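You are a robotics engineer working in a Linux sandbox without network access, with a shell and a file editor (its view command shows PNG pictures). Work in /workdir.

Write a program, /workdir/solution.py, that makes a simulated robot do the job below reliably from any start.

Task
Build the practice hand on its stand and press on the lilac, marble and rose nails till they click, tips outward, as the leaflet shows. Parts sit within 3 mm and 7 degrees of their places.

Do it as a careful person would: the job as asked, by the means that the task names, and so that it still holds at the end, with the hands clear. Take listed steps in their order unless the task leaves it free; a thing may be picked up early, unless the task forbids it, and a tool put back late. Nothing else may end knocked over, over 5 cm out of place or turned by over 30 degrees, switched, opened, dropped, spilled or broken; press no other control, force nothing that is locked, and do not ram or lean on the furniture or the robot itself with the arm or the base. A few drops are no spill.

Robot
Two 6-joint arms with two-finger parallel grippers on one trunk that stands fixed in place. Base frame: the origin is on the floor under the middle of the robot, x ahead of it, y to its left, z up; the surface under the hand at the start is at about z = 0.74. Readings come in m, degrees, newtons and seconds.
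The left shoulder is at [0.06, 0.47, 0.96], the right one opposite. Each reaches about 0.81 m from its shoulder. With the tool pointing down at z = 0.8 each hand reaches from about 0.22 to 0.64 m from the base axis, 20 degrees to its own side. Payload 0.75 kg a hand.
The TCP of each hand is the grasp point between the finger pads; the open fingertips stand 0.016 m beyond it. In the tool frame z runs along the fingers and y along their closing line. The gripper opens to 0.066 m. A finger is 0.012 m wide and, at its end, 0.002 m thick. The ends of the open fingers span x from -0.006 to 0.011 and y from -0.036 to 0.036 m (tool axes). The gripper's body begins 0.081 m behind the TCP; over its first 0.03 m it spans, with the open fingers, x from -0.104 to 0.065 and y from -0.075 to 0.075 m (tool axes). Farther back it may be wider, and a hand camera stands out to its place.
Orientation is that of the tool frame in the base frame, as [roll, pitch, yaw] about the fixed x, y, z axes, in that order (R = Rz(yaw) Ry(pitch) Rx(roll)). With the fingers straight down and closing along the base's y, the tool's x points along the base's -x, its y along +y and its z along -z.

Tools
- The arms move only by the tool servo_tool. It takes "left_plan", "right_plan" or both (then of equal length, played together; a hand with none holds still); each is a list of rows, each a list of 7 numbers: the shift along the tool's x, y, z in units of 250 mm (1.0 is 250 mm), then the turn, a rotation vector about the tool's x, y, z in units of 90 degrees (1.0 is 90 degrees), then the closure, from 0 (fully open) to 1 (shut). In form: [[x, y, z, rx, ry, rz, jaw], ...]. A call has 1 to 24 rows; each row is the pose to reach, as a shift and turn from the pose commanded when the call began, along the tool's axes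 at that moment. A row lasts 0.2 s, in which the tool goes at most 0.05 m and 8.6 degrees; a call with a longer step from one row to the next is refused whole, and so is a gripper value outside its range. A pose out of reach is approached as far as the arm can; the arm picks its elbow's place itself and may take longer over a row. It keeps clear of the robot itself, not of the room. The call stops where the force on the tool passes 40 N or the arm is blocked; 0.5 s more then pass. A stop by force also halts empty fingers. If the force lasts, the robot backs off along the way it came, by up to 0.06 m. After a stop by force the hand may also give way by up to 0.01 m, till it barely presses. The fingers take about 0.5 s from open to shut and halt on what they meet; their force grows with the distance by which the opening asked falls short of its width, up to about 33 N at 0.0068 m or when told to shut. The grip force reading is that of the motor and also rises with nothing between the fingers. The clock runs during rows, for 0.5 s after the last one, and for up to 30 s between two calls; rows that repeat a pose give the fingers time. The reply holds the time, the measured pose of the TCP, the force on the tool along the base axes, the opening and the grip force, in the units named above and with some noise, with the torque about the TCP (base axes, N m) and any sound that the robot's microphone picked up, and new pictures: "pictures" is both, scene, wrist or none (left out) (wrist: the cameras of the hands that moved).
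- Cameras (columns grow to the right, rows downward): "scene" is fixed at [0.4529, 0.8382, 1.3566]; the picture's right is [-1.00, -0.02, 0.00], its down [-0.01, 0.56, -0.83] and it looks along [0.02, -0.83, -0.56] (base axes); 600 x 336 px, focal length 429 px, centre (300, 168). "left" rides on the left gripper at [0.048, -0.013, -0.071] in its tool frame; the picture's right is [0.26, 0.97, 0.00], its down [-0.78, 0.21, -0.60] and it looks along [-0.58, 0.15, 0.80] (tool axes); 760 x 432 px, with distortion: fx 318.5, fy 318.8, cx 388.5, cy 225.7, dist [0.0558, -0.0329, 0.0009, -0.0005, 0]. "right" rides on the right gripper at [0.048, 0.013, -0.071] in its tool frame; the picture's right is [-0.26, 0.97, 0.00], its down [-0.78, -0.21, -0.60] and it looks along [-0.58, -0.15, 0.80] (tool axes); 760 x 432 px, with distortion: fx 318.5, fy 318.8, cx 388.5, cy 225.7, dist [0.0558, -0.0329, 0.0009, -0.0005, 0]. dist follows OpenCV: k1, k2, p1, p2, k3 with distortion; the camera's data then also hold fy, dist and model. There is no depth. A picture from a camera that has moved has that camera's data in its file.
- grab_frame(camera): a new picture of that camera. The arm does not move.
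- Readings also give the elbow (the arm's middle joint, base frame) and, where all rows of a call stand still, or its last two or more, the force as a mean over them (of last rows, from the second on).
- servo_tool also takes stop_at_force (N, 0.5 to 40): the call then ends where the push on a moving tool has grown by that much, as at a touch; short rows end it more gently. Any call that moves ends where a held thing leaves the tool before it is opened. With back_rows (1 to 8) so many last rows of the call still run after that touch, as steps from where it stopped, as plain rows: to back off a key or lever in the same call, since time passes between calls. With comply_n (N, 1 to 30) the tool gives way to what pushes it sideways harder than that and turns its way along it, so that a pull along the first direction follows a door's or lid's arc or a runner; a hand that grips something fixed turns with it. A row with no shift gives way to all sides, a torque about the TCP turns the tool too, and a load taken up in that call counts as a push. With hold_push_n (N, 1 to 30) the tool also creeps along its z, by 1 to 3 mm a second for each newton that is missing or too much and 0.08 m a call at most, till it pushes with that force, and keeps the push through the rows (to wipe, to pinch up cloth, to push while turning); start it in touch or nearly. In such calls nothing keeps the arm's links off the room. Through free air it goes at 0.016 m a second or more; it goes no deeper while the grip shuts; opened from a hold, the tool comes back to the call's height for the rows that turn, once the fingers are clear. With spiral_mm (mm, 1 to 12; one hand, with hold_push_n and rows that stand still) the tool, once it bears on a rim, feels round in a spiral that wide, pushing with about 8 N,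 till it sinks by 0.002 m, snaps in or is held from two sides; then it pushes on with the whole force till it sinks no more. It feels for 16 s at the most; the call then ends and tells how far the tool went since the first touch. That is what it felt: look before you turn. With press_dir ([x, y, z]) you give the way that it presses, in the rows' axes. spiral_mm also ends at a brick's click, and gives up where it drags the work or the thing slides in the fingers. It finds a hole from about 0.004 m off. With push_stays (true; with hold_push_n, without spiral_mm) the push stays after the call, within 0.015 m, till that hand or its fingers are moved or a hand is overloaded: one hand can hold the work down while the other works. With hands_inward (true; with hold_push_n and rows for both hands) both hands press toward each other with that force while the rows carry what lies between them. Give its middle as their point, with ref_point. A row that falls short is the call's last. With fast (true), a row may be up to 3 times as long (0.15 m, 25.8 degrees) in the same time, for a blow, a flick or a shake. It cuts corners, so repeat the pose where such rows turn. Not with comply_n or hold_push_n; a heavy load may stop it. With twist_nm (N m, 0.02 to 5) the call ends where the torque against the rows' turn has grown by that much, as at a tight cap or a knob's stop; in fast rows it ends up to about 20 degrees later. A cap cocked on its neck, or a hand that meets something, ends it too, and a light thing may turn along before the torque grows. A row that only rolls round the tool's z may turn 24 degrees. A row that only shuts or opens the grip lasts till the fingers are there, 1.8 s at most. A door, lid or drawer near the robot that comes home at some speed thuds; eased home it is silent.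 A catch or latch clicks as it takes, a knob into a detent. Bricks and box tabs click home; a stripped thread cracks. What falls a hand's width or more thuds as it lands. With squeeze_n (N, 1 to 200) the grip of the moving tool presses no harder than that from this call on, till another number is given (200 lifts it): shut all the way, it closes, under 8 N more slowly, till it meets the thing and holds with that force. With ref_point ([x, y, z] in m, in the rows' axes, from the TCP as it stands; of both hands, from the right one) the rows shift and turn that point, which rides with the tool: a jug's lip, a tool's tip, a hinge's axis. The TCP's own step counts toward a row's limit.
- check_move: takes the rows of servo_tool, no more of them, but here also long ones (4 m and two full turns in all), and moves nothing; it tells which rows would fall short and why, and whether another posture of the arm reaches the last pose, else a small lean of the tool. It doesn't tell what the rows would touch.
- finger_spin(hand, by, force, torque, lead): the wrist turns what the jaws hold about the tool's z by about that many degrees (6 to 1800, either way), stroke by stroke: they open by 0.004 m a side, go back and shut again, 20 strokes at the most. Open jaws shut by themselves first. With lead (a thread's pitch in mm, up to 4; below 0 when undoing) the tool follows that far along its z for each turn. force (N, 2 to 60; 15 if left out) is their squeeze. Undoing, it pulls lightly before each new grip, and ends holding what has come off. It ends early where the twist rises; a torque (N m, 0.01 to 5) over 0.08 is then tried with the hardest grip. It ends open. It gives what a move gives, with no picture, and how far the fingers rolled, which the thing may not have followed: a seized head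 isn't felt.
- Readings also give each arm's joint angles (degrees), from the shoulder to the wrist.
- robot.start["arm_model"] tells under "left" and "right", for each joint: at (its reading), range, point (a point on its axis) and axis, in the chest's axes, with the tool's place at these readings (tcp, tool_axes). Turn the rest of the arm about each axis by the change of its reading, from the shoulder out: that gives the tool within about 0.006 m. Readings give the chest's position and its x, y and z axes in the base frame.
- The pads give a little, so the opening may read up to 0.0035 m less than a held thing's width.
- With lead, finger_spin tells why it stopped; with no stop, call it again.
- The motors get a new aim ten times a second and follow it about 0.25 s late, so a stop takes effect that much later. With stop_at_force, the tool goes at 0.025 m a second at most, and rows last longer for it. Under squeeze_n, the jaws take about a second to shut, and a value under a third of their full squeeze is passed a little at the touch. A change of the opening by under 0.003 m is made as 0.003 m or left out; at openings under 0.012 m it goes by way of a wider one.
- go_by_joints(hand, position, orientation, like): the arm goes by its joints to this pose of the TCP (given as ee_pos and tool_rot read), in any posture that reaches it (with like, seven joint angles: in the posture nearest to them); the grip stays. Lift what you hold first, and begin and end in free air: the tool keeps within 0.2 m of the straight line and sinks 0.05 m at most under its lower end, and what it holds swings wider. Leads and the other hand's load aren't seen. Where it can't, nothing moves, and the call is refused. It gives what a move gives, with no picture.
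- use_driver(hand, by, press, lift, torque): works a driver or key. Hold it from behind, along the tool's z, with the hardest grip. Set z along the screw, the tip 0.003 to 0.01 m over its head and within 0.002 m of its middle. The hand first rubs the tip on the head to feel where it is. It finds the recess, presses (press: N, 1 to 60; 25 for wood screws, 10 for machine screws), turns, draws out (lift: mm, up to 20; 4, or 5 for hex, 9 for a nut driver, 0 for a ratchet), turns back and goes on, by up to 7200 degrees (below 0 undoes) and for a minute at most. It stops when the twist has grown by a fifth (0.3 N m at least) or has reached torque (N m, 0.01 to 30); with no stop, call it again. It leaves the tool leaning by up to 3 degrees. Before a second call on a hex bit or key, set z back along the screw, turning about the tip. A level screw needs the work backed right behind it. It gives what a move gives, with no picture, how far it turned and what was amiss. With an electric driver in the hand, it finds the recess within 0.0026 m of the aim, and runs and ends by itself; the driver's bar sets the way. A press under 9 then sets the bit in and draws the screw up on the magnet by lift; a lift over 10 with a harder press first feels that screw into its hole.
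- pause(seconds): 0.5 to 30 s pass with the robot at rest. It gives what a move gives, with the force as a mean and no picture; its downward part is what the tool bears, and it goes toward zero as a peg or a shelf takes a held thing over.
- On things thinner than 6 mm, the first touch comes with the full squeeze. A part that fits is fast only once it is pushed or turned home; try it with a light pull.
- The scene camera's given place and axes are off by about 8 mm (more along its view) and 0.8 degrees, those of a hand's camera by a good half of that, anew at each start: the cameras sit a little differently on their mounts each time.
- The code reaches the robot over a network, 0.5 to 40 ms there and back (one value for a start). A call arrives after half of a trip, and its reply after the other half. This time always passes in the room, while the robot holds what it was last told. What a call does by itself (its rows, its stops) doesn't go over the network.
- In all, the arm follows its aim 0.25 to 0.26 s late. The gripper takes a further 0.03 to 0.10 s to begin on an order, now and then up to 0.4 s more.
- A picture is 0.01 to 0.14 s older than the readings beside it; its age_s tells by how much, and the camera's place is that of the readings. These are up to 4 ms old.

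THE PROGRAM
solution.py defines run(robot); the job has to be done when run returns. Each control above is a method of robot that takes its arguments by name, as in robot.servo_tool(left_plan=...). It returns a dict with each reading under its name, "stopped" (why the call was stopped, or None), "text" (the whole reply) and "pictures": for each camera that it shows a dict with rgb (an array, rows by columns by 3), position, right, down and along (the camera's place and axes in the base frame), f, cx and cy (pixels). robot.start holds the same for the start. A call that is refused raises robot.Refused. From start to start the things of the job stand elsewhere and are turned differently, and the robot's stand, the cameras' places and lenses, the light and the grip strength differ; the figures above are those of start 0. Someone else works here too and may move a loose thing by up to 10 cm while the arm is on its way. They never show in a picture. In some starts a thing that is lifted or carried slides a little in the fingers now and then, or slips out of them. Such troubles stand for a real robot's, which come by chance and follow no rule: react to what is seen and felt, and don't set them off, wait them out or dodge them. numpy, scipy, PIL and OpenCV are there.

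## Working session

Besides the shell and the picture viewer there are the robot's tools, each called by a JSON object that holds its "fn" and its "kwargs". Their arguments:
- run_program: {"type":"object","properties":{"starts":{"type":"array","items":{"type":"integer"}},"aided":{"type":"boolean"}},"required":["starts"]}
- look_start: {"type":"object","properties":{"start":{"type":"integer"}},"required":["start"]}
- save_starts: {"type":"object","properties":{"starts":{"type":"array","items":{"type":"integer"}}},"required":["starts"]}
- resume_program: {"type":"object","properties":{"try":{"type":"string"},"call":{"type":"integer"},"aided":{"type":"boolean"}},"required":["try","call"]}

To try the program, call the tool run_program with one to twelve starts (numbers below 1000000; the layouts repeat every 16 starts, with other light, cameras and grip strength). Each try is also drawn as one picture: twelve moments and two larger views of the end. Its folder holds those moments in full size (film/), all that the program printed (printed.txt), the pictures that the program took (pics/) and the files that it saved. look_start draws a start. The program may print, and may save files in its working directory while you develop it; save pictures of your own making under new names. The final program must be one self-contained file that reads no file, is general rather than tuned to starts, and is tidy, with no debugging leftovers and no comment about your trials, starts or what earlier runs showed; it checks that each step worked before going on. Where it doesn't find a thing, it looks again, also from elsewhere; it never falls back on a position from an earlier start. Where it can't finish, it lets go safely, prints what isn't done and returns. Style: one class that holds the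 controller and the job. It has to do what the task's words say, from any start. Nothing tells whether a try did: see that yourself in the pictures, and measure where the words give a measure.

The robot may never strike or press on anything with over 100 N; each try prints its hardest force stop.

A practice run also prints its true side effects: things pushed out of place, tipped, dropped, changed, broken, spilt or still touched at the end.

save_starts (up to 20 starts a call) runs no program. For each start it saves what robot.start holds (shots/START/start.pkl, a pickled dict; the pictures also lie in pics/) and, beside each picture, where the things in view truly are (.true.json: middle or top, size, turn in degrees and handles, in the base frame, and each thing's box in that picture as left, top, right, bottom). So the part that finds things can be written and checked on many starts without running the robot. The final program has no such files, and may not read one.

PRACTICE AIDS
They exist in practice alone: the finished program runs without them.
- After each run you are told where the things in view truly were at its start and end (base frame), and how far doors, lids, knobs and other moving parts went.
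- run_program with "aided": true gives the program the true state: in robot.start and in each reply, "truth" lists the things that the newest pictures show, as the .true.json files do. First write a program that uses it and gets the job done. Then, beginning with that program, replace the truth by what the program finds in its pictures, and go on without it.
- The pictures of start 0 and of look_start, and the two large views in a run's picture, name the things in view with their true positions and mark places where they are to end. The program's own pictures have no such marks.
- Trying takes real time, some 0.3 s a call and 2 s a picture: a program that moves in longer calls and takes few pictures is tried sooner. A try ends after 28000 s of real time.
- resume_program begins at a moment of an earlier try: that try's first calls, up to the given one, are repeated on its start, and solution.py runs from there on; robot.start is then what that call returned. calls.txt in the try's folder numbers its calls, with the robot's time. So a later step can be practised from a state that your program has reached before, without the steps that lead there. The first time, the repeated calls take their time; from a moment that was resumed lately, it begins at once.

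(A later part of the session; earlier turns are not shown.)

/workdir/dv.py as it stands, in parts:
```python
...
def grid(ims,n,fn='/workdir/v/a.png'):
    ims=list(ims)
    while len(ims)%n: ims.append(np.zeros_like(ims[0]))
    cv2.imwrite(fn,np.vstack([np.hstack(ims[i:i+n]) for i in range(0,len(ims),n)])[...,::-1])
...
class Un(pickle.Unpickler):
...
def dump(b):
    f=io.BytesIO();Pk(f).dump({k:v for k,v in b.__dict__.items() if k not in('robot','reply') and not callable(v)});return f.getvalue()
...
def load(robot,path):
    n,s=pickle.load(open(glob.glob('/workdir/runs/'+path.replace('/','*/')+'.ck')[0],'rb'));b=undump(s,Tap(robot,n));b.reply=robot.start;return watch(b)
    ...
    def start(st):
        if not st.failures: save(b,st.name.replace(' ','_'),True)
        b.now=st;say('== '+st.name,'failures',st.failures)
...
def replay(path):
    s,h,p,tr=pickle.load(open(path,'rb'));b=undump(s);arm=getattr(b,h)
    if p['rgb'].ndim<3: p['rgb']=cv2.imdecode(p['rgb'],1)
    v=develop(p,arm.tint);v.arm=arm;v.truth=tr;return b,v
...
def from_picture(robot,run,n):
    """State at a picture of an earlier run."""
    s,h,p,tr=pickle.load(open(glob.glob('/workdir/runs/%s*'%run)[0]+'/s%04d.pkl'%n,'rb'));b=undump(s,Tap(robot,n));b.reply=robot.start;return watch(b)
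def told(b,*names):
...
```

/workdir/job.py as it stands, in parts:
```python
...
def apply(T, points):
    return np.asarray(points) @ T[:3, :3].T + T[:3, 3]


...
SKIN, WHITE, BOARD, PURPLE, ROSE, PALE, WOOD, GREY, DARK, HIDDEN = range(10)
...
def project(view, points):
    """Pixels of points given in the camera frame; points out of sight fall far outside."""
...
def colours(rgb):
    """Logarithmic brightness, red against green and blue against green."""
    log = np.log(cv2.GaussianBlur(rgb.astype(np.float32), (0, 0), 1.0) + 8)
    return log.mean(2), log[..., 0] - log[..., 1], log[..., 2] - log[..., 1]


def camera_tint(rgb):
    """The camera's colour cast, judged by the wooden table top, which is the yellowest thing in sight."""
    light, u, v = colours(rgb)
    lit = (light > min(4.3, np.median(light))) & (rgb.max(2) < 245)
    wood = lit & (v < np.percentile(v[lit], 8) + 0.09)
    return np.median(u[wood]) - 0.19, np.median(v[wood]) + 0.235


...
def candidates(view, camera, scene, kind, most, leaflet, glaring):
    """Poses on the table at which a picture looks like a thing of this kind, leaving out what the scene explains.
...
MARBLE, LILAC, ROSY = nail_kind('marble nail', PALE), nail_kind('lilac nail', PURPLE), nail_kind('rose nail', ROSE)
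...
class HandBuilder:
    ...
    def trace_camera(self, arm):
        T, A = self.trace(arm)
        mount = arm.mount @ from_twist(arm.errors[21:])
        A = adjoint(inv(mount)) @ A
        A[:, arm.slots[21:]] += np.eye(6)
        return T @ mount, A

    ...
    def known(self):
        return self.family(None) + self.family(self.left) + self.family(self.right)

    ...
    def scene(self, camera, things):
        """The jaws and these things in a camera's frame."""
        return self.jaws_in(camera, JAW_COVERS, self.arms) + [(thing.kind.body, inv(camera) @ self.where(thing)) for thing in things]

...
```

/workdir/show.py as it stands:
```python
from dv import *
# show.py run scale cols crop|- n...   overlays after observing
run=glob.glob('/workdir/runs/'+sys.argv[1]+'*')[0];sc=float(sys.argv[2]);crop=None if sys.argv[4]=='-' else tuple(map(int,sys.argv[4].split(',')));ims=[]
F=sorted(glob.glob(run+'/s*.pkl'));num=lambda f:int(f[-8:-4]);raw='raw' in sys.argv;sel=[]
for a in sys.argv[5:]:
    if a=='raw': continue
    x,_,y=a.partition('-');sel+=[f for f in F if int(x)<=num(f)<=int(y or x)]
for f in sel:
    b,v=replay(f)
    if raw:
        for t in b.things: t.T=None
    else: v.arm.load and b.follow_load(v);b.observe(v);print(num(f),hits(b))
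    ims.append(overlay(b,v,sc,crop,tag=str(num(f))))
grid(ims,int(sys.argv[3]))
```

```bash
cd /workdir && ls runs/084_start119/s*.pkl | xargs -n1 basename | tr '\n' ' '; python3 show.py 084 0.9 2 - raw $(ls runs/084_start119/s*.pkl | tail -5 | sed 's/.*s0*\([0-9]*\).pkl/\1/') 7; sed -n 1,42p src/b2_pictures.py; sed -n 80,217p src/b2_pictures.py
```

```text
s0003.pkl s0006.pkl s0009.pkl s0011.pkl s0014.pkl s0017.pkl s0020.pkl s0023.pkl s0025.pkl s0028.pkl s0031.pkl s0034.pkl s0037.pkl s0039.pkl s0042.pkl s0045.pkl s0047.pkl s0049.pkl s0051.pkl s0054.pkl # ---------------------------------------------------------------- pictures

SHAPE_ERROR = 0.15 * MM


def project(view, points):
    """Pixels of points given in the camera frame; points out of sight fall far outside."""
    z = np.maximum(points[..., 2], 1e-4)
    x, y = points[..., 0] / z, points[..., 1] / z
    near = x * x + y * y < 2.5
    r = np.minimum(x * x + y * y, 2.5)
    k1, k2, p1, p2 = view.dist[:4]
    gain = 1 + k1 * r + k2 * r * r
    u = x * gain + near * (2 * p1 * x * y + p2 * (r + 2 * x * x))
    v = y * gain + near * (2 * p2 * x * y + p1 * (r + 2 * y * y))
    return np.stack([u, v], -1) * view.focal + view.centre


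def sample(image, pixels):
    pixels = np.clip(pixels, -99, 9999).astype(np.float32)
    return cv2.remap(image, pixels[..., 0], pixels[..., 1], cv2.INTER_LINEAR, borderMode=cv2.BORDER_REPLICATE)


def in_frame(view, pixels, margin=3):
    return np.all((pixels > margin) & (pixels < np.array(view.rgb.shape[1::-1]) - 1 - margin), axis=-1)


def colours(rgb):
    """Logarithmic brightness, red against green and blue against green."""
    log = np.log(cv2.GaussianBlur(rgb.astype(np.float32), (0, 0), 1.0) + 8)
    return log.mean(2), log[..., 0] - log[..., 1], log[..., 2] - log[..., 1]


def camera_tint(rgb):
    """The camera's colour cast, judged by the wooden table top, which is the yellowest thing in sight."""
    light, u, v = colours(rgb)
    lit = (light > min(4.3, np.median(light))) & (rgb.max(2) < 245)
    wood = lit & (v < np.percentile(v[lit], 8) + 0.09)
    return np.median(u[wood]) - 0.19, np.median(v[wood]) + 0.235


def develop(picture, tint):
    out = np.cross(along, points - eye)
    out *= (np.sign(np.sum(out * (points - body.middles[owner[e]]), 1)) / norm(out, axis=1))[:, None]
    rays, tone = apply(T, points + 0.25 * MM * out), body.tones[owner[e]]
    pixels = project(view, apply(T, points))
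    keep = np.isinf(first_met([(body, T)], rays)[0])
    whole = max(keep.sum(), 1)
    depth, behind = first_met(scene, rays)
    blends = (behind == tone) | (behind == HIDDEN) | (tone == PALE) & np.isin(behind, (WHITE, GREY))
    keep = in_frame(view, pixels) & (rays[:, 2] > 0.02) & ~blends & ((depth - 1) * norm(rays, axis=1) > -1.5 * MM)
    points, along, rays, pixels, tone = (a[keep] for a in (points, along, rays, pixels, tone))
    moves = np.stack([project(view, apply(T, points + 1e-6 * axis)) - pixels for axis in np.eye(3)], 2) / 1e-6
    tangent = np.einsum('nik,nk->ni', moves, along)
    normal = tangent[:, ::-1] * [1, -1] / np.maximum(norm(tangent, axis=1), 1e-9)[:, None]
    normal *= np.sign(np.sum(normal * (project(view, rays) - pixels), 1))[:, None]
    moves = np.concatenate([moves, np.cross(points[:, None], moves)], 2)
    return Bag(points=points, pixels=pixels, normal=normal, tone=tone, shown=len(points) / whole,
               moves=moves, J=np.einsum('nik,ni->nk', moves, normal))


def shape_noise(rim):
    """How a model's errors and a picture's blur shift neighbouring outline points alike (square pixels)."""
    scale = norm(rim.J[:, :3], axis=1) * SHAPE_ERROR
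    return np.outer(scale, scale) * np.exp(-0.5 * cdist(rim.points, rim.points, 'sqeuclidean') / 0.012 ** 2) + 0.25 ** 2


def find_edges(view, rim, reach):
    """For each outline point the edges met along its normal: offsets in pixels and how well each fits its tone."""
    steps = np.arange(-reach - 4, reach + 5)
    line = rim.pixels[:, None] + steps[None, :, None] * rim.normal[:, None]
    side = rim.normal[:, None, ::-1] * [1.3, -1.3]
    rgb = (sample(view.rgb, line - side) + sample(view.rgb, line) + sample(view.rgb, line + side)) / 3
    n = len(steps)

    def window(a, start):
        return sum(a[:, 4 + k:n - 4 + k] for k in range(start, start + 3)) / 3

    def sides(image, rows):
        values = sample(image, line[rows])
        return (window(values, -4) + window(values, -3)) / 2, (window(values, 1) + window(values, 2)) / 2

    fit, unclear = np.zeros((2, len(line), n - 8))
    light = np.log(rgb.mean(2) + 8)
    darker = window(light, 1) - window(light, -3)
    for tone in np.unique(rim.tone):
        rows = rim.tone == tone
        if tone in view.maps:
            (inside, outside), glare = sides(view.maps[tone], rows), sides(view.glare, rows)
            fit[rows] = np.clip(1.4 * (inside - outside), 0, 1) ** 2
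            if tone != WHITE:
                unclear[rows] = np.maximum(inside, glare[0]) * np.maximum(glare[0], glare[1] * outside / 0.45).clip(0, 1)
            if tone in view.grades:
                grade, plausible = (sides(image, rows) for image in view.grades[tone])
                fit[rows] = np.maximum(fit[rows], plausible[0] * np.clip((grade[0] - grade[1]) / 0.16, 0, 1) ** 2)
        elif tone == DARK:
            fit[rows] = np.clip(darker[rows] / 0.5, 0, 1) ** 2 * expit((window(light[rows], 1) - 4.25) / 0.06)
        else:
            fit[rows] = np.clip(darker[rows] / 0.15, 0, 1) ** 2
    change = rgb[:, 2:] - rgb[:, :-2]
    hue = np.outer(rim.tone == SKIN, (4, -8, 4)) + np.outer(rim.tone == PALE, (3, 0, -3))
    slope = np.hypot(norm(change, axis=2), np.einsum('nsk,nk->ns', change, hue))
    before, peak, after = slope[:, 2:-4], slope[:, 3:-3], slope[:, 4:-2]
    offset = steps[4:-4] + np.clip(0.5 * (before - after) / np.minimum(before - 2 * peak + after, -1e-6), -0.5, 0.5)
    strongest = cv2.dilate(peak, np.ones((1, 7), np.uint8))
    fit = np.maximum(fit, 0.6 * unclear * np.clip((peak - 4) / 10, 0, 1))
    fit *= (peak >= before) & (peak > after) & in_frame(view, line[:, 4:-4], 2)
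    return offset, fit * (peak / np.maximum(strongest, 1e-6)) ** 2 * peak / (peak + 8)


def nearest_edge(offset, fit, expected, width):
    """The offset of the edge near where it is expected, and a weight from 0 to 1 for there being one."""
    weight = fit * np.exp(-0.5 * ((offset - expected[:, None]) / width) ** 2)
    total = weight.sum(1)
    return (weight * offset).sum(1) / np.maximum(total, 1e-9), total / (total + 0.12)


def search(view, bodies, covers, doubt):
    """Samples twists of the bodies widely for those at which their outlines best enclose their tones."""
    rims = [outline(view, body, T, bodies + covers, 6) for body, T in bodies]
    variances, axes = np.linalg.eigh(doubt)
    root = axes * np.sqrt(np.maximum(variances, 0))
    moves = np.vstack([rim.moves @ root[6 * k:6 * k + 6] for k, rim in enumerate(rims)])
    main = np.linalg.eigh(np.einsum('nik,nil->kl', moves, moves))[1][:, -6:]
    pixels, normal, tones = (np.concatenate([getattr(rim, name) for rim in rims]) for name in ('pixels', 'normal', 'tone'))
    maps = {tone: cv2.GaussianBlur(view.maps[tone], (0, 0), 2) for tone in set(tones) & set(view.maps)}
    if not maps:
        return np.zeros((len(bodies), 6))
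    dice = np.random.default_rng(0)
    draws = dice.normal(0, 1.5, (4000, 6))
    for _ in range(5):
        at = pixels + np.einsum('nik,dk->dni', moves @ main, draws, optimize=True)
        contrast = sum((sample(member, (at - 4 * normal)[:, tones == tone]) - sample(member, (at + 4 * normal)[:, tones == tone])).sum(1)
                       for tone, member in maps.items())
        best = draws[np.argsort(0.003 * np.sum(draws ** 2, 1) - contrast / len(tones))[:30]]
        draws = np.vstack([best, dice.choice(best, 800) + dice.multivariate_normal(np.zeros(6), 0.25 * np.cov(best.T), 800)])
    return (root @ main @ best[0]).reshape(-1, 6)


def align(view, bodies, covers, doubt, widely=False):
    """Fits (body, pose) pairs, whose twists have the joint covariance doubt, to the edges in a picture."""
    count = len(bodies)
    twists, reach = (search(view, bodies, covers, doubt), np.full(count, 10)) if widely else (np.zeros((count, 6)), None)
    for _ in range(6):
        placed = [(body, T @ from_twist(twist)) for (body, T), twist in zip(bodies, twists)]
        rims = [outline(view, body, T, placed + covers) for body, T in placed]
        if reach is None:
            blocks = [doubt[6 * k:6 * k + 6, 6 * k:6 * k + 6] for k in range(count)]
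            reach = np.array([np.sqrt(np.max(np.sum(rim.J @ block * rim.J, 1), initial=0)) for rim, block in zip(rims, blocks)])
            reach = np.clip(2 * reach + 2, 5, 40)
        edges = [find_edges(view, rim, int(far)) if len(rim.J) else None for rim, far in zip(rims, reach)]
        start, noises = twists.copy(), [shape_noise(rim) for rim in rims]
        for share in (0.5, 0.35, 0.25, 0.18):
            H, pull, hits = np.zeros((6 * count, 6 * count)), np.zeros((count, 6)), np.zeros(count)
            for k, rim in enumerate(rims):
                if edges[k]:
                    width = max(reach[k] * share, 0.9)
                    offset, weight = nearest_edge(*edges[k], rim.J @ (twists[k] - start[k]), width)
                    weighted = solve(noises[k] + np.diag((1.5 * width) ** 2 / (weight + 1e-6)), rim.J).T
                    H[6 * k:6 * k + 6, 6 * k:6 * k + 6] = weighted @ rim.J
                    pull[k], hits[k] = weighted @ (offset + rim.J @ start[k]), weight.mean()
            twists = (doubt @ solve(np.eye(6 * count) + H @ doubt, pull.ravel())).reshape(-1, 6)
        if reach.max() <= 4:
            break
        reach = np.maximum(reach * 0.5, 4)
    score = np.average(hits, weights=[len(rim.J) ** 0.5 + 1e-6 for rim in rims])
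    return Bag(twists=twists, H=H, pull=pull.ravel(), hits=hits, rims=rims, score=score)


def stencil(body, tone, yaw, grid, cells):
    """A body seen from above on a grid: +1 where it has the tone, and as much below 0 in a band around that."""
    mask = np.zeros((2 * cells + 1,) * 2, np.uint8)
    for corners in (c for c, own in zip(body.corners, body.tones) if own == tone):
        hull = cv2.convexHull((apply(spin('z', yaw), corners - body.centre)[:, :2] / grid + cells).astype(np.float32))
        cv2.fillConvexPoly(mask, np.round(hull * 8).astype(np.int32), 1, shift=3)
    mask = cv2.erode(mask, np.ones((2, 2), np.uint8)) if mask.sum() > 60 else mask
    band = cv2.dilate(mask, np.ones((9, 9), np.uint8)) - cv2.dilate(mask, np.ones((3, 3), np.uint8))
    return (mask / mask.sum() - band / band.sum()).astype(np.float32)
```

View /workdir/v/a.png

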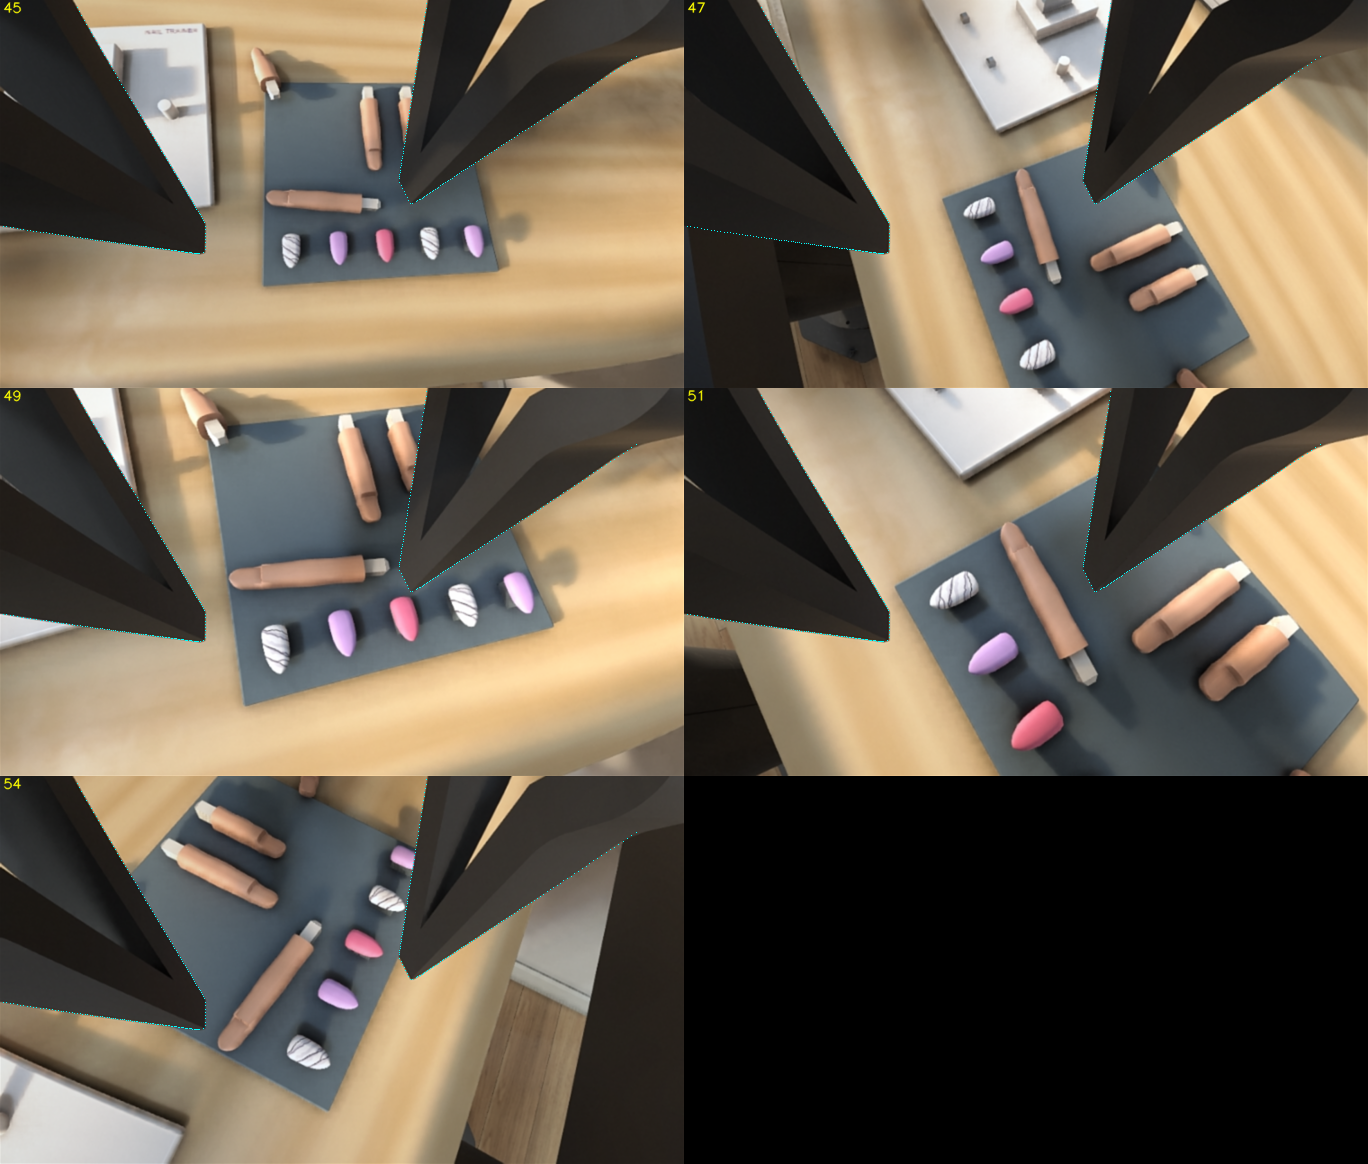

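```bash
cd /workdir && cat > an1.py <<'P'
from dv import *
run=glob.glob('/workdir/runs/084*')[0];ims=[]
for n in (45,49,51):
    b,v=replay(run+'/s%04d.pkl'%n);print(n,'tint',np.round(v.arm.tint,3).tolist(),'own',np.round(camera_tint(v.rgb),3).tolist())
    cam=b.trace_camera(v.arm)[0];scene=b.scene(cam,[x for x in b.known() if x is not b.stand and x.kind.group!='nail'])
    light,u,vv=colours(v.rgb);u=u-v.arm.tint[0];vv=vv-v.arm.tint[1]
    for k,y in enumerate((-.09,-.13,-.17,-.21,-.25)):
        p=project(v,apply(inv(cam),np.array([[0.317,y-0.004,0.762]])))[0].astype(int)
        if 0<p[0]<755 and 0<p[1]<428: s=np.s_[p[1]-3:p[1]+4,p[0]-3:p[0]+4];print('  ',k,'%.2f %.2f %.2f'%(light[s].mean(),u[s].mean(),vv[s].mean()),'P %.2f L %.2f R %.2f'%tuple(v.maps[t][s].mean() for t in (PALE,PURPLE,ROSE)))
    for kind in (MARBLE,LILAC,ROSY):
        o=[]
        for lk in (0.55,0.4,0.3):
            kind.likeness=lk;o.append(len(candidates(v,cam,scene,kind,6,b.leaflet,False)))
        print('  ',kind.name,o)
    ims.append(np.uint8(np.dstack([v.maps[ROSE],v.maps[PALE],v.maps[PURPLE]])*255)[::-1,::-1])
grid(ims[:2],2)
P
python3 an1.py
```

```text
45 tint [-0.020999999716877937, -0.06300000101327896] own [-0.02800000086426735, -0.04699999839067459]
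   0 5.31 0.03 0.10 P 0.50 L 0.02 R 0.00
   1 5.26 0.24 0.36 P 0.00 L 0.99 R 0.00
   2 5.09 0.64 0.29 P 0.00 L 0.24 R 0.66
   3 5.36 0.04 0.09 P 0.68 L 0.02 R 0.00
   4 5.34 0.25 0.34 P 0.00 L 0.99 R 0.00
   marble nail [0, 6, 6]
   lilac nail [4, 6, 6]
   rose nail [0, 0, 0]
49 tint [-0.020999999716877937, -0.06300000101327896] own [-0.02500000037252903, -0.04800000041723251]
   0 5.35 0.03 0.10 P 0.48 L 0.03 R 0.00
   1 5.36 0.24 0.36 P 0.00 L 0.99 R 0.00
   2 5.22 0.63 0.29 P 0.00 L 0.24 R 0.66
   3 5.43 0.04 0.08 P 0.76 L 0.02 R 0.00
   4 5.46 0.25 0.33 P 0.00 L 0.98 R 0.01
   marble nail [4, 6, 6]
   lilac nail [4, 6, 6]
   rose nail [0, 0, 0]
51 tint [-0.020999999716877937, -0.06300000101327896] own [-0.039000000804662704, -0.024000000208616257]
   0 5.35 0.03 0.10 P 0.47 L 0.03 R 0.00
   1 5.28 0.24 0.36 P 0.00 L 0.99 R 0.00
   2 4.96 0.73 0.23 P 0.00 L 0.02 R 0.97
   marble nail [2, 6, 6]
   lilac nail [2, 4, 6]
   rose nail [2, 3, 4]
```

View /workdir/v/a.png

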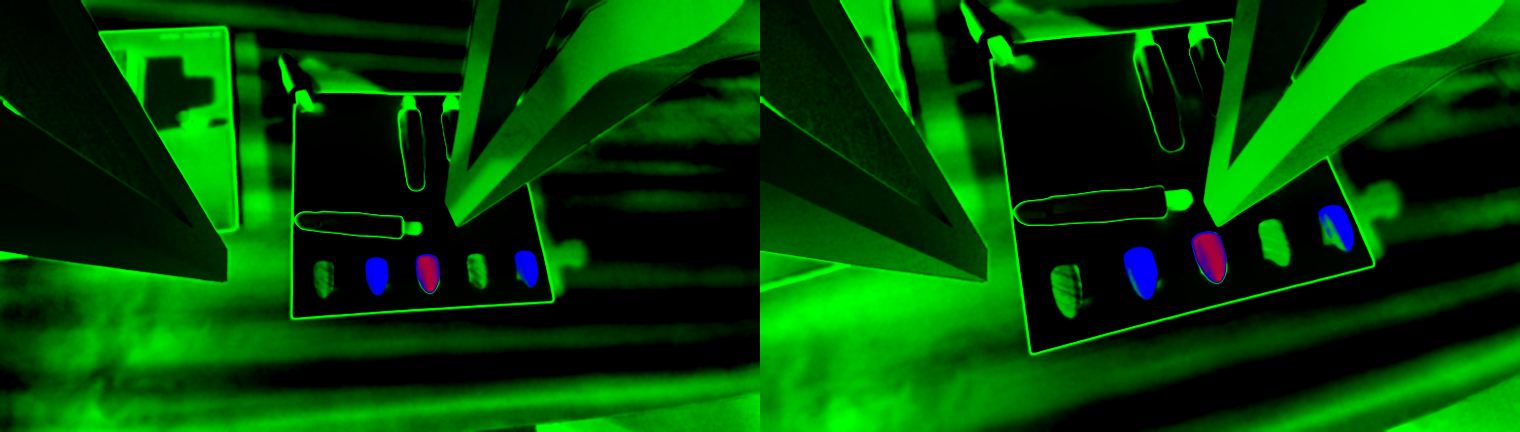

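```bash
cd /workdir && cat > an2.py <<'P'
from dv import *
from collections import defaultdict
D=defaultdict(list)
for d in sorted(glob.glob('shots/*')):
    st=pickle.load(open(d+'/start.pkl','rb'))
    for cam in 'left','right':
        rgb=st['pictures'][cam]['rgb'];tint=camera_tint(rgb);l,u,v=colours(rgb);u=u-tint[0];v=v-tint[1]
        th=json.load(open(d+'/pics/000_%s.true.json'%cam))['things']
        for t in th:
            key=[k for k in t if 'box' in k][0];x0,y0,x1,y1=t[key]
            if not(2<x0 and x1<757 and 2<y0 and y1<429) and 'board' not in t['name']: continue
            if 'nail' in t['name']:
                x,y=int((x0+x1)/2),int((y0+y1)/2);s=np.s_[y-3:y+4,x-2:x+3]
                if np.median(l[s])>4.2: D[t['name']].append((np.median(l[s]),np.median(u[s]),np.median(v[s]),int(d[6:])))
            if 'board' in t['name']:
                s=np.s_[max(int(y0),0):int(y1),max(int(x0),0):int(x1)];m=(v[s]-u[s]>0.05)&(u[s]<0.0)&(l[s]>4.0)
                if m.sum()>1500:
                    for q in (20,97):
                        k=np.abs(l[s][m]-np.percentile(l[s][m],q))<0.02;D[t['name']+str(q)].append((np.median(l[s][m][k]),np.median(u[s][m][k]),np.median(v[s][m][k]),int(d[6:])))
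pickle.dump(dict(D),open('v/cols.pkl','wb'))
np.set_printoptions(precision=2)
im=np.full((600,1300,3),255,np.uint8);C=[(0,0,0),(255,0,255),(255,0,0),(0,0,255),(0,160,255),(0,150,0),(120,200,0)]
for (k,a),c in zip(sorted(D.items()),C):
    a=np.array(a);print(k,c,len(a))
    for n,x in (('l',a[:,0]),('u',a[:,1]),('v',a[:,2]),('v-u',a[:,2]-a[:,1])): print('   ',n,np.percentile(x,[0,2,10,50,90,98,100]))
    for l,u,v,_ in a:
        cv2.circle(im,(int(250+u*600),int(350-v*600)),2,c,-1);cv2.circle(im,(int(1050+(v-u)*600),int(550-(l-4)*300)),2,c,-1)
cv2.line(im,(250,0),(250,600),(180,)*3);cv2.line(im,(0,350),(800,350),(180,)*3);cv2.line(im,(1092,0),(1092,600),(180,)*3)
cv2.imwrite('v/a.png',im[...,::-1])
P
python3 an2.py
```

```text
Traceback (most recent call last):
  File "/workdir/an2.py", line 10, in <module>
    key=[k for k in t if 'box' in k][0];x0,y0,x1,y1=t[key]
        ~~~~~~~~~~~~~~~~~~~~~~~~~~~~^^^
IndexError: list index out of range
```

View /workdir/v/a.png

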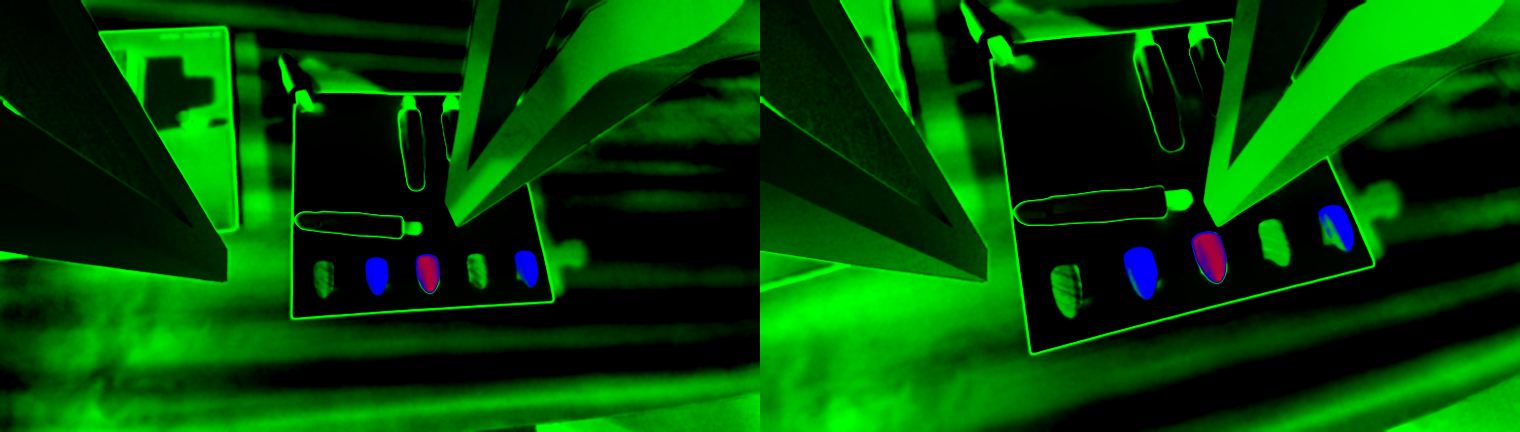

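```bash
cd /workdir && python3 -c "
import json;print(json.load(open('shots/3/pics/000_right.true.json'))['things'][0])" && K=$(python3 -c "
import json;t=json.load(open('shots/3/pics/000_right.true.json'))['things'][0];print([k for k,v in t.items() if isinstance(v,list) and len(v)==4][0])") && sed -i "s/key=\[k for k in t if 'box' in k\]\[0\]/key='$K'/" an2.py && python3 an2.py
```

```text
{'name': 'hand stand', 'centre': [0.476, 0.068, 0.759], 'size': [0.18, 0.2, 0.038], 'yaw': -87.0, 'tilt': 0, 'foot_top_z': [0.74, 0.778]}Traceback (most recent call last):
  File "<string>", line 2, in <module>
    import json;t=json.load(open('shots/3/pics/000_right.true.json'))['things'][0];print([k for k,v in t.items() if isinstance(v,list) and len(v)==4][0])
                                                                                         ~~~~~~~~~~~~~~~~~~~~~~~~~~~~~~~~~~~~~~~~~~~~~~~~~~~~~~~~~~~~^^^
IndexError: list index out of range
```

View /workdir/v/a.png

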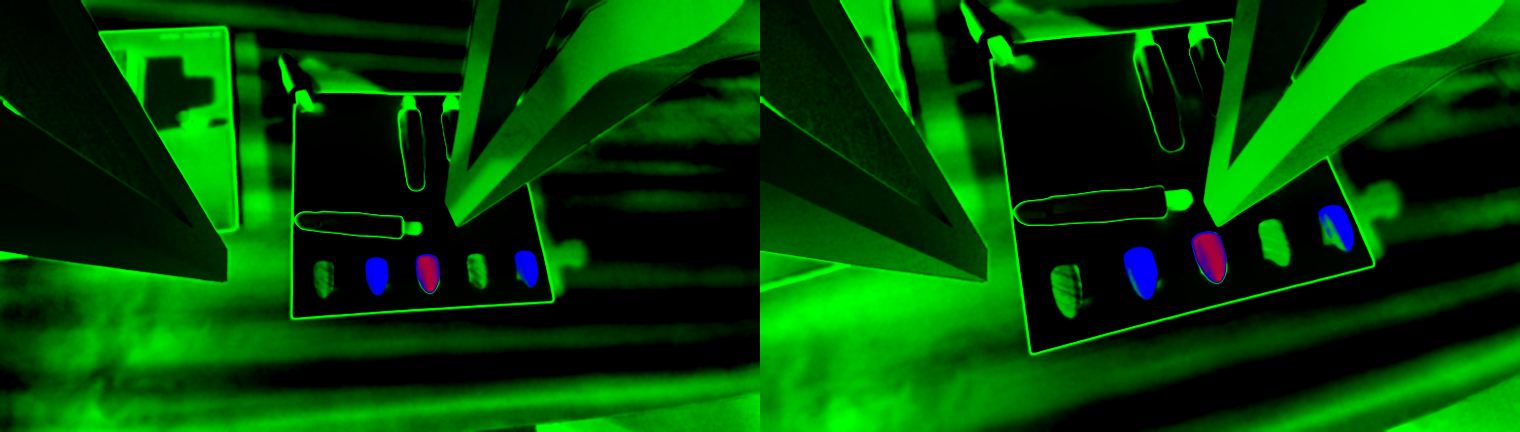

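```bash
cd /workdir && python3 -c "
import json;j=json.load(open('shots/3/pics/000_right.true.json'));print({k:str(v)[:300] for k,v in j.items()})"
```

```text
{'time_s': '0.0', 'things': "[{'name': 'hand stand', 'centre': [0.476, 0.068, 0.759], 'size': [0.18, 0.2, 0.038], 'yaw': -87.0, 'tilt': 0, 'foot_top_z': [0.74, 0.778]}, {'name': 'purple cradle bar', 'centre': [0.286, 0.204, 0.754], 'size': [0.136, 0.038, 0.02], 'yaw': 105.0, 'tilt': 12, 'foot_top_z': [0.74, 0.768]}, {'name': 'p"}
```

```bash
cd /workdir && python3 -c "
import json
for c in 'right','left':
    j=json.load(open('shots/2003/pics/000_%s.true.json'%c))
    for t in j['things']: print(c,t['name'],{k:v for k,v in t.items() if k not in('name','centre','size','yaw','tilt','foot_top_z')})" | head -20
```

```text
Traceback (most recent call last):
  File "<string>", line 4, in <module>
    j=json.load(open('shots/2003/pics/000_%s.true.json'%c))
                ~~~~^^^^^^^^^^^^^^^^^^^^^^^^^^^^^^^^^^^^^^
FileNotFoundError: [Errno 2] No such file or directory: 'shots/2003/pics/000_right.true.json'
```

```bash
cd /workdir && ls shots | tr '\n' ' '; python3 -c "
import json
for c in 'right','left':
    j=json.load(open('shots/5/pics/000_%s.true.json'%c))
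    for t in j['things']: print(c,t['name'],{k:v for k,v in t.items() if k not in('name','centre','size','yaw','tilt','foot_top_z')})" | head -20; ls shots/2001 shots/2001/pics
```

```text
0 1 10 1000 1001 1002 1003 1004 1005 1006 1007 1008 1009 1010 1011 1012 1013 1014 1015 1016 1017 1018 1019 11 12 13 14 15 2 2001 2002 2003 2004 2005 2006 2007 2008 2009 2010 2011 2012 2013 2014 2015 2016 2017 2018 2019 2020 2021 2022 2023 2024 2025 2026 2027 2028 2029 2030 2031 2032 2033 2034 2035 2036 2037 2038 2039 2040 2041 2042 2043 2044 2045 2046 2047 2048 2049 2050 2051 2052 2053 2054 2055 2056 2057 2058 2059 2060 2061 2062 2063 2064 2065 2066 2067 2068 2069 2070 2071 2072 2073 2074 2075 2076 2077 2078 2079 3 4 48 49 5 50 51 52 53 55 56 57 58 59 6 60 7 8 9 96 right hand stand {'box': [573, 11, 745, 146]}
right purple cradle bar {}
right practice palm {'box': [776, 80, 794, 122]}
right long practice finger {'box': [530, 44, 548, 132]}
right practice thumb {'box': [473, 178, 511, 207]}
right medium practice finger {'box': [465, 102, 482, 170]}
right short practice finger {'box': [436, 122, 451, 176]}
right medium practice finger {'box': [385, 84, 408, 157]}
right marble nail {'box': [537, 2, 553, 33]}
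right lilac nail {'box': [499, 12, 514, 43]}
right rose nail {'box': [462, 22, 477, 52]}
right marble nail {'box': [426, 32, 441, 61]}
right lilac nail {'box': [390, 41, 405, 69]}
right palm board {'box': [730, -7, 794, 122]}
right finger board {'box': [369, -12, 565, 188]}
right leaflet {'box': [495, 227, 701, 449]}
left hand stand {'box': [255, 40, 441, 230]}
left purple cradle bar {'box': [535, 35, 656, 113]}
left practice palm {'box': [472, 133, 598, 229]}
left long practice finger {'box': [188, -13, 218, 104]}
shots/2001:
pics

shots/2001/pics:
```

{"fn": "save_starts", "kwargs": {"starts": [3000,3001,3002,3003,3004,3005,3006,3007,3008,3009,3010,3011,3012,3013,3014,3015,3016,3017,3018,119]}}

```text
shots/3000: start.pkl, pics/000_scene.true.json, pics/000_right.true.json, pics/000_left.true.json
shots/3001: start.pkl, pics/000_scene.true.json, pics/000_right.true.json, pics/000_left.true.json
shots/3002: start.pkl, pics/000_scene.true.json, pics/000_right.true.json, pics/000_left.true.json
shots/3003: start.pkl, pics/000_scene.true.json, pics/000_right.true.json, pics/000_left.true.json
shots/3004: start.pkl, pics/000_scene.true.json, pics/000_right.true.json, pics/000_left.true.json
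shots/3005: start.pkl, pics/000_scene.true.json, pics/000_right.true.json, pics/000_left.true.json
shots/3006: start.pkl, pics/000_scene.true.json, pics/000_right.true.json, pics/000_left.true.json
shots/3007: start.pkl, pics/000_scene.true.json, pics/000_right.true.json, pics/000_left.true.json
shots/3008: start.pkl, pics/000_scene.true.json, pics/000_right.true.json, pics/000_left.true.json
shots/3009: start.pkl, pics/000_scene.true.json, pics/000_right.true.json, pics/000_left.true.json
shots/3010: start.pkl, pics/000_scene.true.json, pics/000_right.true.json, pics/000_left.true.json
shots/3011: start.pkl, pics/000_scene.true.json, pics/000_right.true.json, pics/000_left.true.json
shots/3012: start.pkl, pics/000_scene.true.json, pics/000_right.true.json, pics/000_left.true.json
shots/3013: start.pkl, pics/000_scene.true.json, pics/000_right.true.json, pics/000_left.true.json
shots/3014: start.pkl, pics/000_scene.true.json, pics/000_right.true.json, pics/000_left.true.json
shots/3015: start.pkl, pics/000_scene.true.json, pics/000_right.true.json, pics/000_left.true.json
shots/3016: start.pkl, pics/000_scene.true.json, pics/000_right.true.json, pics/000_left.true.json
shots/3017: start.pkl, pics/000_scene.true.json, pics/000_right.true.json, pics/000_left.true.json
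shots/3018: start.pkl, pics/000_scene.true.json, pics/000_right.true.json, pics/000_left.true.json
shots/119: start.pkl, pics/000_scene.true.json, pics/000_right.true.json, pics/000_left.true.json
```

{"fn": "save_starts", "kwargs": {"starts": [3019,3020,3021,3022,3023,3024,3025,3026,3027,3028,3029,3030,3031,3032,3033,3034,3035,3036,3037,3038]}}

```text
shots/3019: start.pkl, pics/000_scene.true.json, pics/000_right.true.json, pics/000_left.true.json
shots/3020: start.pkl, pics/000_scene.true.json, pics/000_right.true.json, pics/000_left.true.json
shots/3021: start.pkl, pics/000_scene.true.json, pics/000_right.true.json, pics/000_left.true.json
shots/3022: start.pkl, pics/000_scene.true.json, pics/000_right.true.json, pics/000_left.true.json
shots/3023: start.pkl, pics/000_scene.true.json, pics/000_right.true.json, pics/000_left.true.json
shots/3024: start.pkl, pics/000_scene.true.json, pics/000_right.true.json, pics/000_left.true.json
shots/3025: start.pkl, pics/000_scene.true.json, pics/000_right.true.json, pics/000_left.true.json
shots/3026: start.pkl, pics/000_scene.true.json, pics/000_right.true.json, pics/000_left.true.json
shots/3027: start.pkl, pics/000_scene.true.json, pics/000_right.true.json, pics/000_left.true.json
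shots/3028: start.pkl, pics/000_scene.true.json, pics/000_right.true.json, pics/000_left.true.json
shots/3029: start.pkl, pics/000_scene.true.json, pics/000_right.true.json, pics/000_left.true.json
shots/3030: start.pkl, pics/000_scene.true.json, pics/000_right.true.json, pics/000_left.true.json
shots/3031: start.pkl, pics/000_scene.true.json, pics/000_right.true.json, pics/000_left.true.json
shots/3032: start.pkl, pics/000_scene.true.json, pics/000_right.true.json, pics/000_left.true.json
shots/3033: start.pkl, pics/000_scene.true.json, pics/000_right.true.json, pics/000_left.true.json
shots/3034: start.pkl, pics/000_scene.true.json, pics/000_right.true.json, pics/000_left.true.json
shots/3035: start.pkl, pics/000_scene.true.json, pics/000_right.true.json, pics/000_left.true.json
shots/3036: start.pkl, pics/000_scene.true.json, pics/000_right.true.json, pics/000_left.true.json
shots/3037: start.pkl, pics/000_scene.true.json, pics/000_right.true.json, pics/000_left.true.json
shots/3038: start.pkl, pics/000_scene.true.json, pics/000_right.true.json, pics/000_left.true.json
```

{"fn": "save_starts", "kwargs": {"starts": [3039,3040,3041,3042,3043,3044,3045,3046,3047,3048,3049,3050,3051,3052,3053,3054,3055,3056,3057,3058]}}

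```text
shots/3039: start.pkl, pics/000_scene.true.json, pics/000_right.true.json, pics/000_left.true.json
shots/3040: start.pkl, pics/000_scene.true.json, pics/000_right.true.json, pics/000_left.true.json
shots/3041: start.pkl, pics/000_scene.true.json, pics/000_right.true.json, pics/000_left.true.json
shots/3042: start.pkl, pics/000_scene.true.json, pics/000_right.true.json, pics/000_left.true.json
shots/3043: start.pkl, pics/000_scene.true.json, pics/000_right.true.json, pics/000_left.true.json
shots/3044: start.pkl, pics/000_scene.true.json, pics/000_right.true.json, pics/000_left.true.json
shots/3045: start.pkl, pics/000_scene.true.json, pics/000_right.true.json, pics/000_left.true.json
shots/3046: start.pkl, pics/000_scene.true.json, pics/000_right.true.json, pics/000_left.true.json
shots/3047: start.pkl, pics/000_scene.true.json, pics/000_right.true.json, pics/000_left.true.json
shots/3048: start.pkl, pics/000_scene.true.json, pics/000_right.true.json, pics/000_left.true.json
shots/3049: start.pkl, pics/000_scene.true.json, pics/000_right.true.json, pics/000_left.true.json
shots/3050: start.pkl, pics/000_scene.true.json, pics/000_right.true.json, pics/000_left.true.json
shots/3051: start.pkl, pics/000_scene.true.json, pics/000_right.true.json, pics/000_left.true.json
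shots/3052: start.pkl, pics/000_scene.true.json, pics/000_right.true.json, pics/000_left.true.json
shots/3053: start.pkl, pics/000_scene.true.json, pics/000_right.true.json, pics/000_left.true.json
shots/3054: start.pkl, pics/000_scene.true.json, pics/000_right.true.json, pics/000_left.true.json
shots/3055: start.pkl, pics/000_scene.true.json, pics/000_right.true.json, pics/000_left.true.json
shots/3056: start.pkl, pics/000_scene.true.json, pics/000_right.true.json, pics/000_left.true.json
shots/3057: start.pkl, pics/000_scene.true.json, pics/000_right.true.json, pics/000_left.true.json
shots/3058: start.pkl, pics/000_scene.true.json, pics/000_right.true.json, pics/000_left.true.json
```

```bash
cd /workdir && python3 - <<'P'
s=open('an2.py').read()
s=s.replace("for d in sorted(glob.glob('shots/*')):\n","for d in sorted(glob.glob('shots/*')):\n    if not os.path.exists(d+'/start.pkl'): continue\n")
import re
s=re.sub(r"            key=.*\n","            if 'box' not in t: continue\n            x0,y0,x1,y1=t['box']\n",s)
s=s.replace("        th=json.load","        if not os.path.exists(d+'/pics/000_%s.true.json'%cam): continue\n        th=json.load")
open('an2.py','w').write(s)
P
python3 an2.py
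```

```text
finger board20 (0, 0, 0) 215
    l [4.02 4.04 4.08 4.23 4.42 4.57 4.66]
    u [-0.09 -0.07 -0.06 -0.05 -0.04 -0.03 -0.03]
    v [0.02 0.03 0.04 0.06 0.08 0.11 0.14]
    v-u [0.06 0.07 0.07 0.11 0.14 0.17 0.23]
finger board97 (255, 0, 255) 215
    l [4.27 4.31 4.45 4.67 4.86 4.95 5.04]
    u [-0.1  -0.09 -0.08 -0.07 -0.05 -0.03 -0.02]
    v [0.03 0.04 0.06 0.08 0.1  0.11 0.12]
    v-u [0.06 0.08 0.11 0.14 0.17 0.19 0.21]
lilac nail (255, 0, 0) 176
    l [4.52 4.63 4.75 4.97 5.24 5.39 5.49]
    u [0.23 0.24 0.25 0.28 0.3  0.31 0.32]
    v [0.22 0.26 0.29 0.32 0.34 0.35 0.36]
    v-u [-0.1  -0.04 -0.    0.04  0.07  0.08  0.1 ]
marble nail (0, 0, 255) 180
    l [4.66 4.73 4.86 5.11 5.38 5.49 5.55]
    u [0.   0.04 0.06 0.07 0.09 0.1  0.11]
    v [-0.04 -0.02  0.    0.03  0.05  0.06  0.07]
    v-u [-0.15 -0.11 -0.08 -0.05 -0.02  0.    0.06]
palm board20 (0, 160, 255) 107
    l [4.35 4.48 4.55 4.71 4.85 4.93 4.95]
    u [-0.12 -0.09 -0.07 -0.06 -0.05 -0.04 -0.03]
    v [0.03 0.05 0.06 0.07 0.09 0.12 0.14]
    v-u [0.06 0.09 0.1  0.13 0.16 0.21 0.26]
palm board97 (0, 150, 0) 107
    l [4.57 4.64 4.7  4.86 5.   5.02 5.05]
    u [-0.09 -0.08 -0.07 -0.06 -0.04 -0.03 -0.02]
    v [0.03 0.03 0.05 0.06 0.08 0.08 0.1 ]
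    v-u [0.06 0.07 0.09 0.13 0.14 0.16 0.19]
rose nail (120, 200, 0) 87
    l [4.3  4.45 4.55 4.79 5.03 5.12 5.22]
    u [0.61 0.64 0.67 0.7  0.73 0.74 0.74]
    v [0.17 0.2  0.2  0.23 0.24 0.25 0.27]
    v-u [-0.54 -0.53 -0.52 -0.48 -0.43 -0.41 -0.4 ]
```

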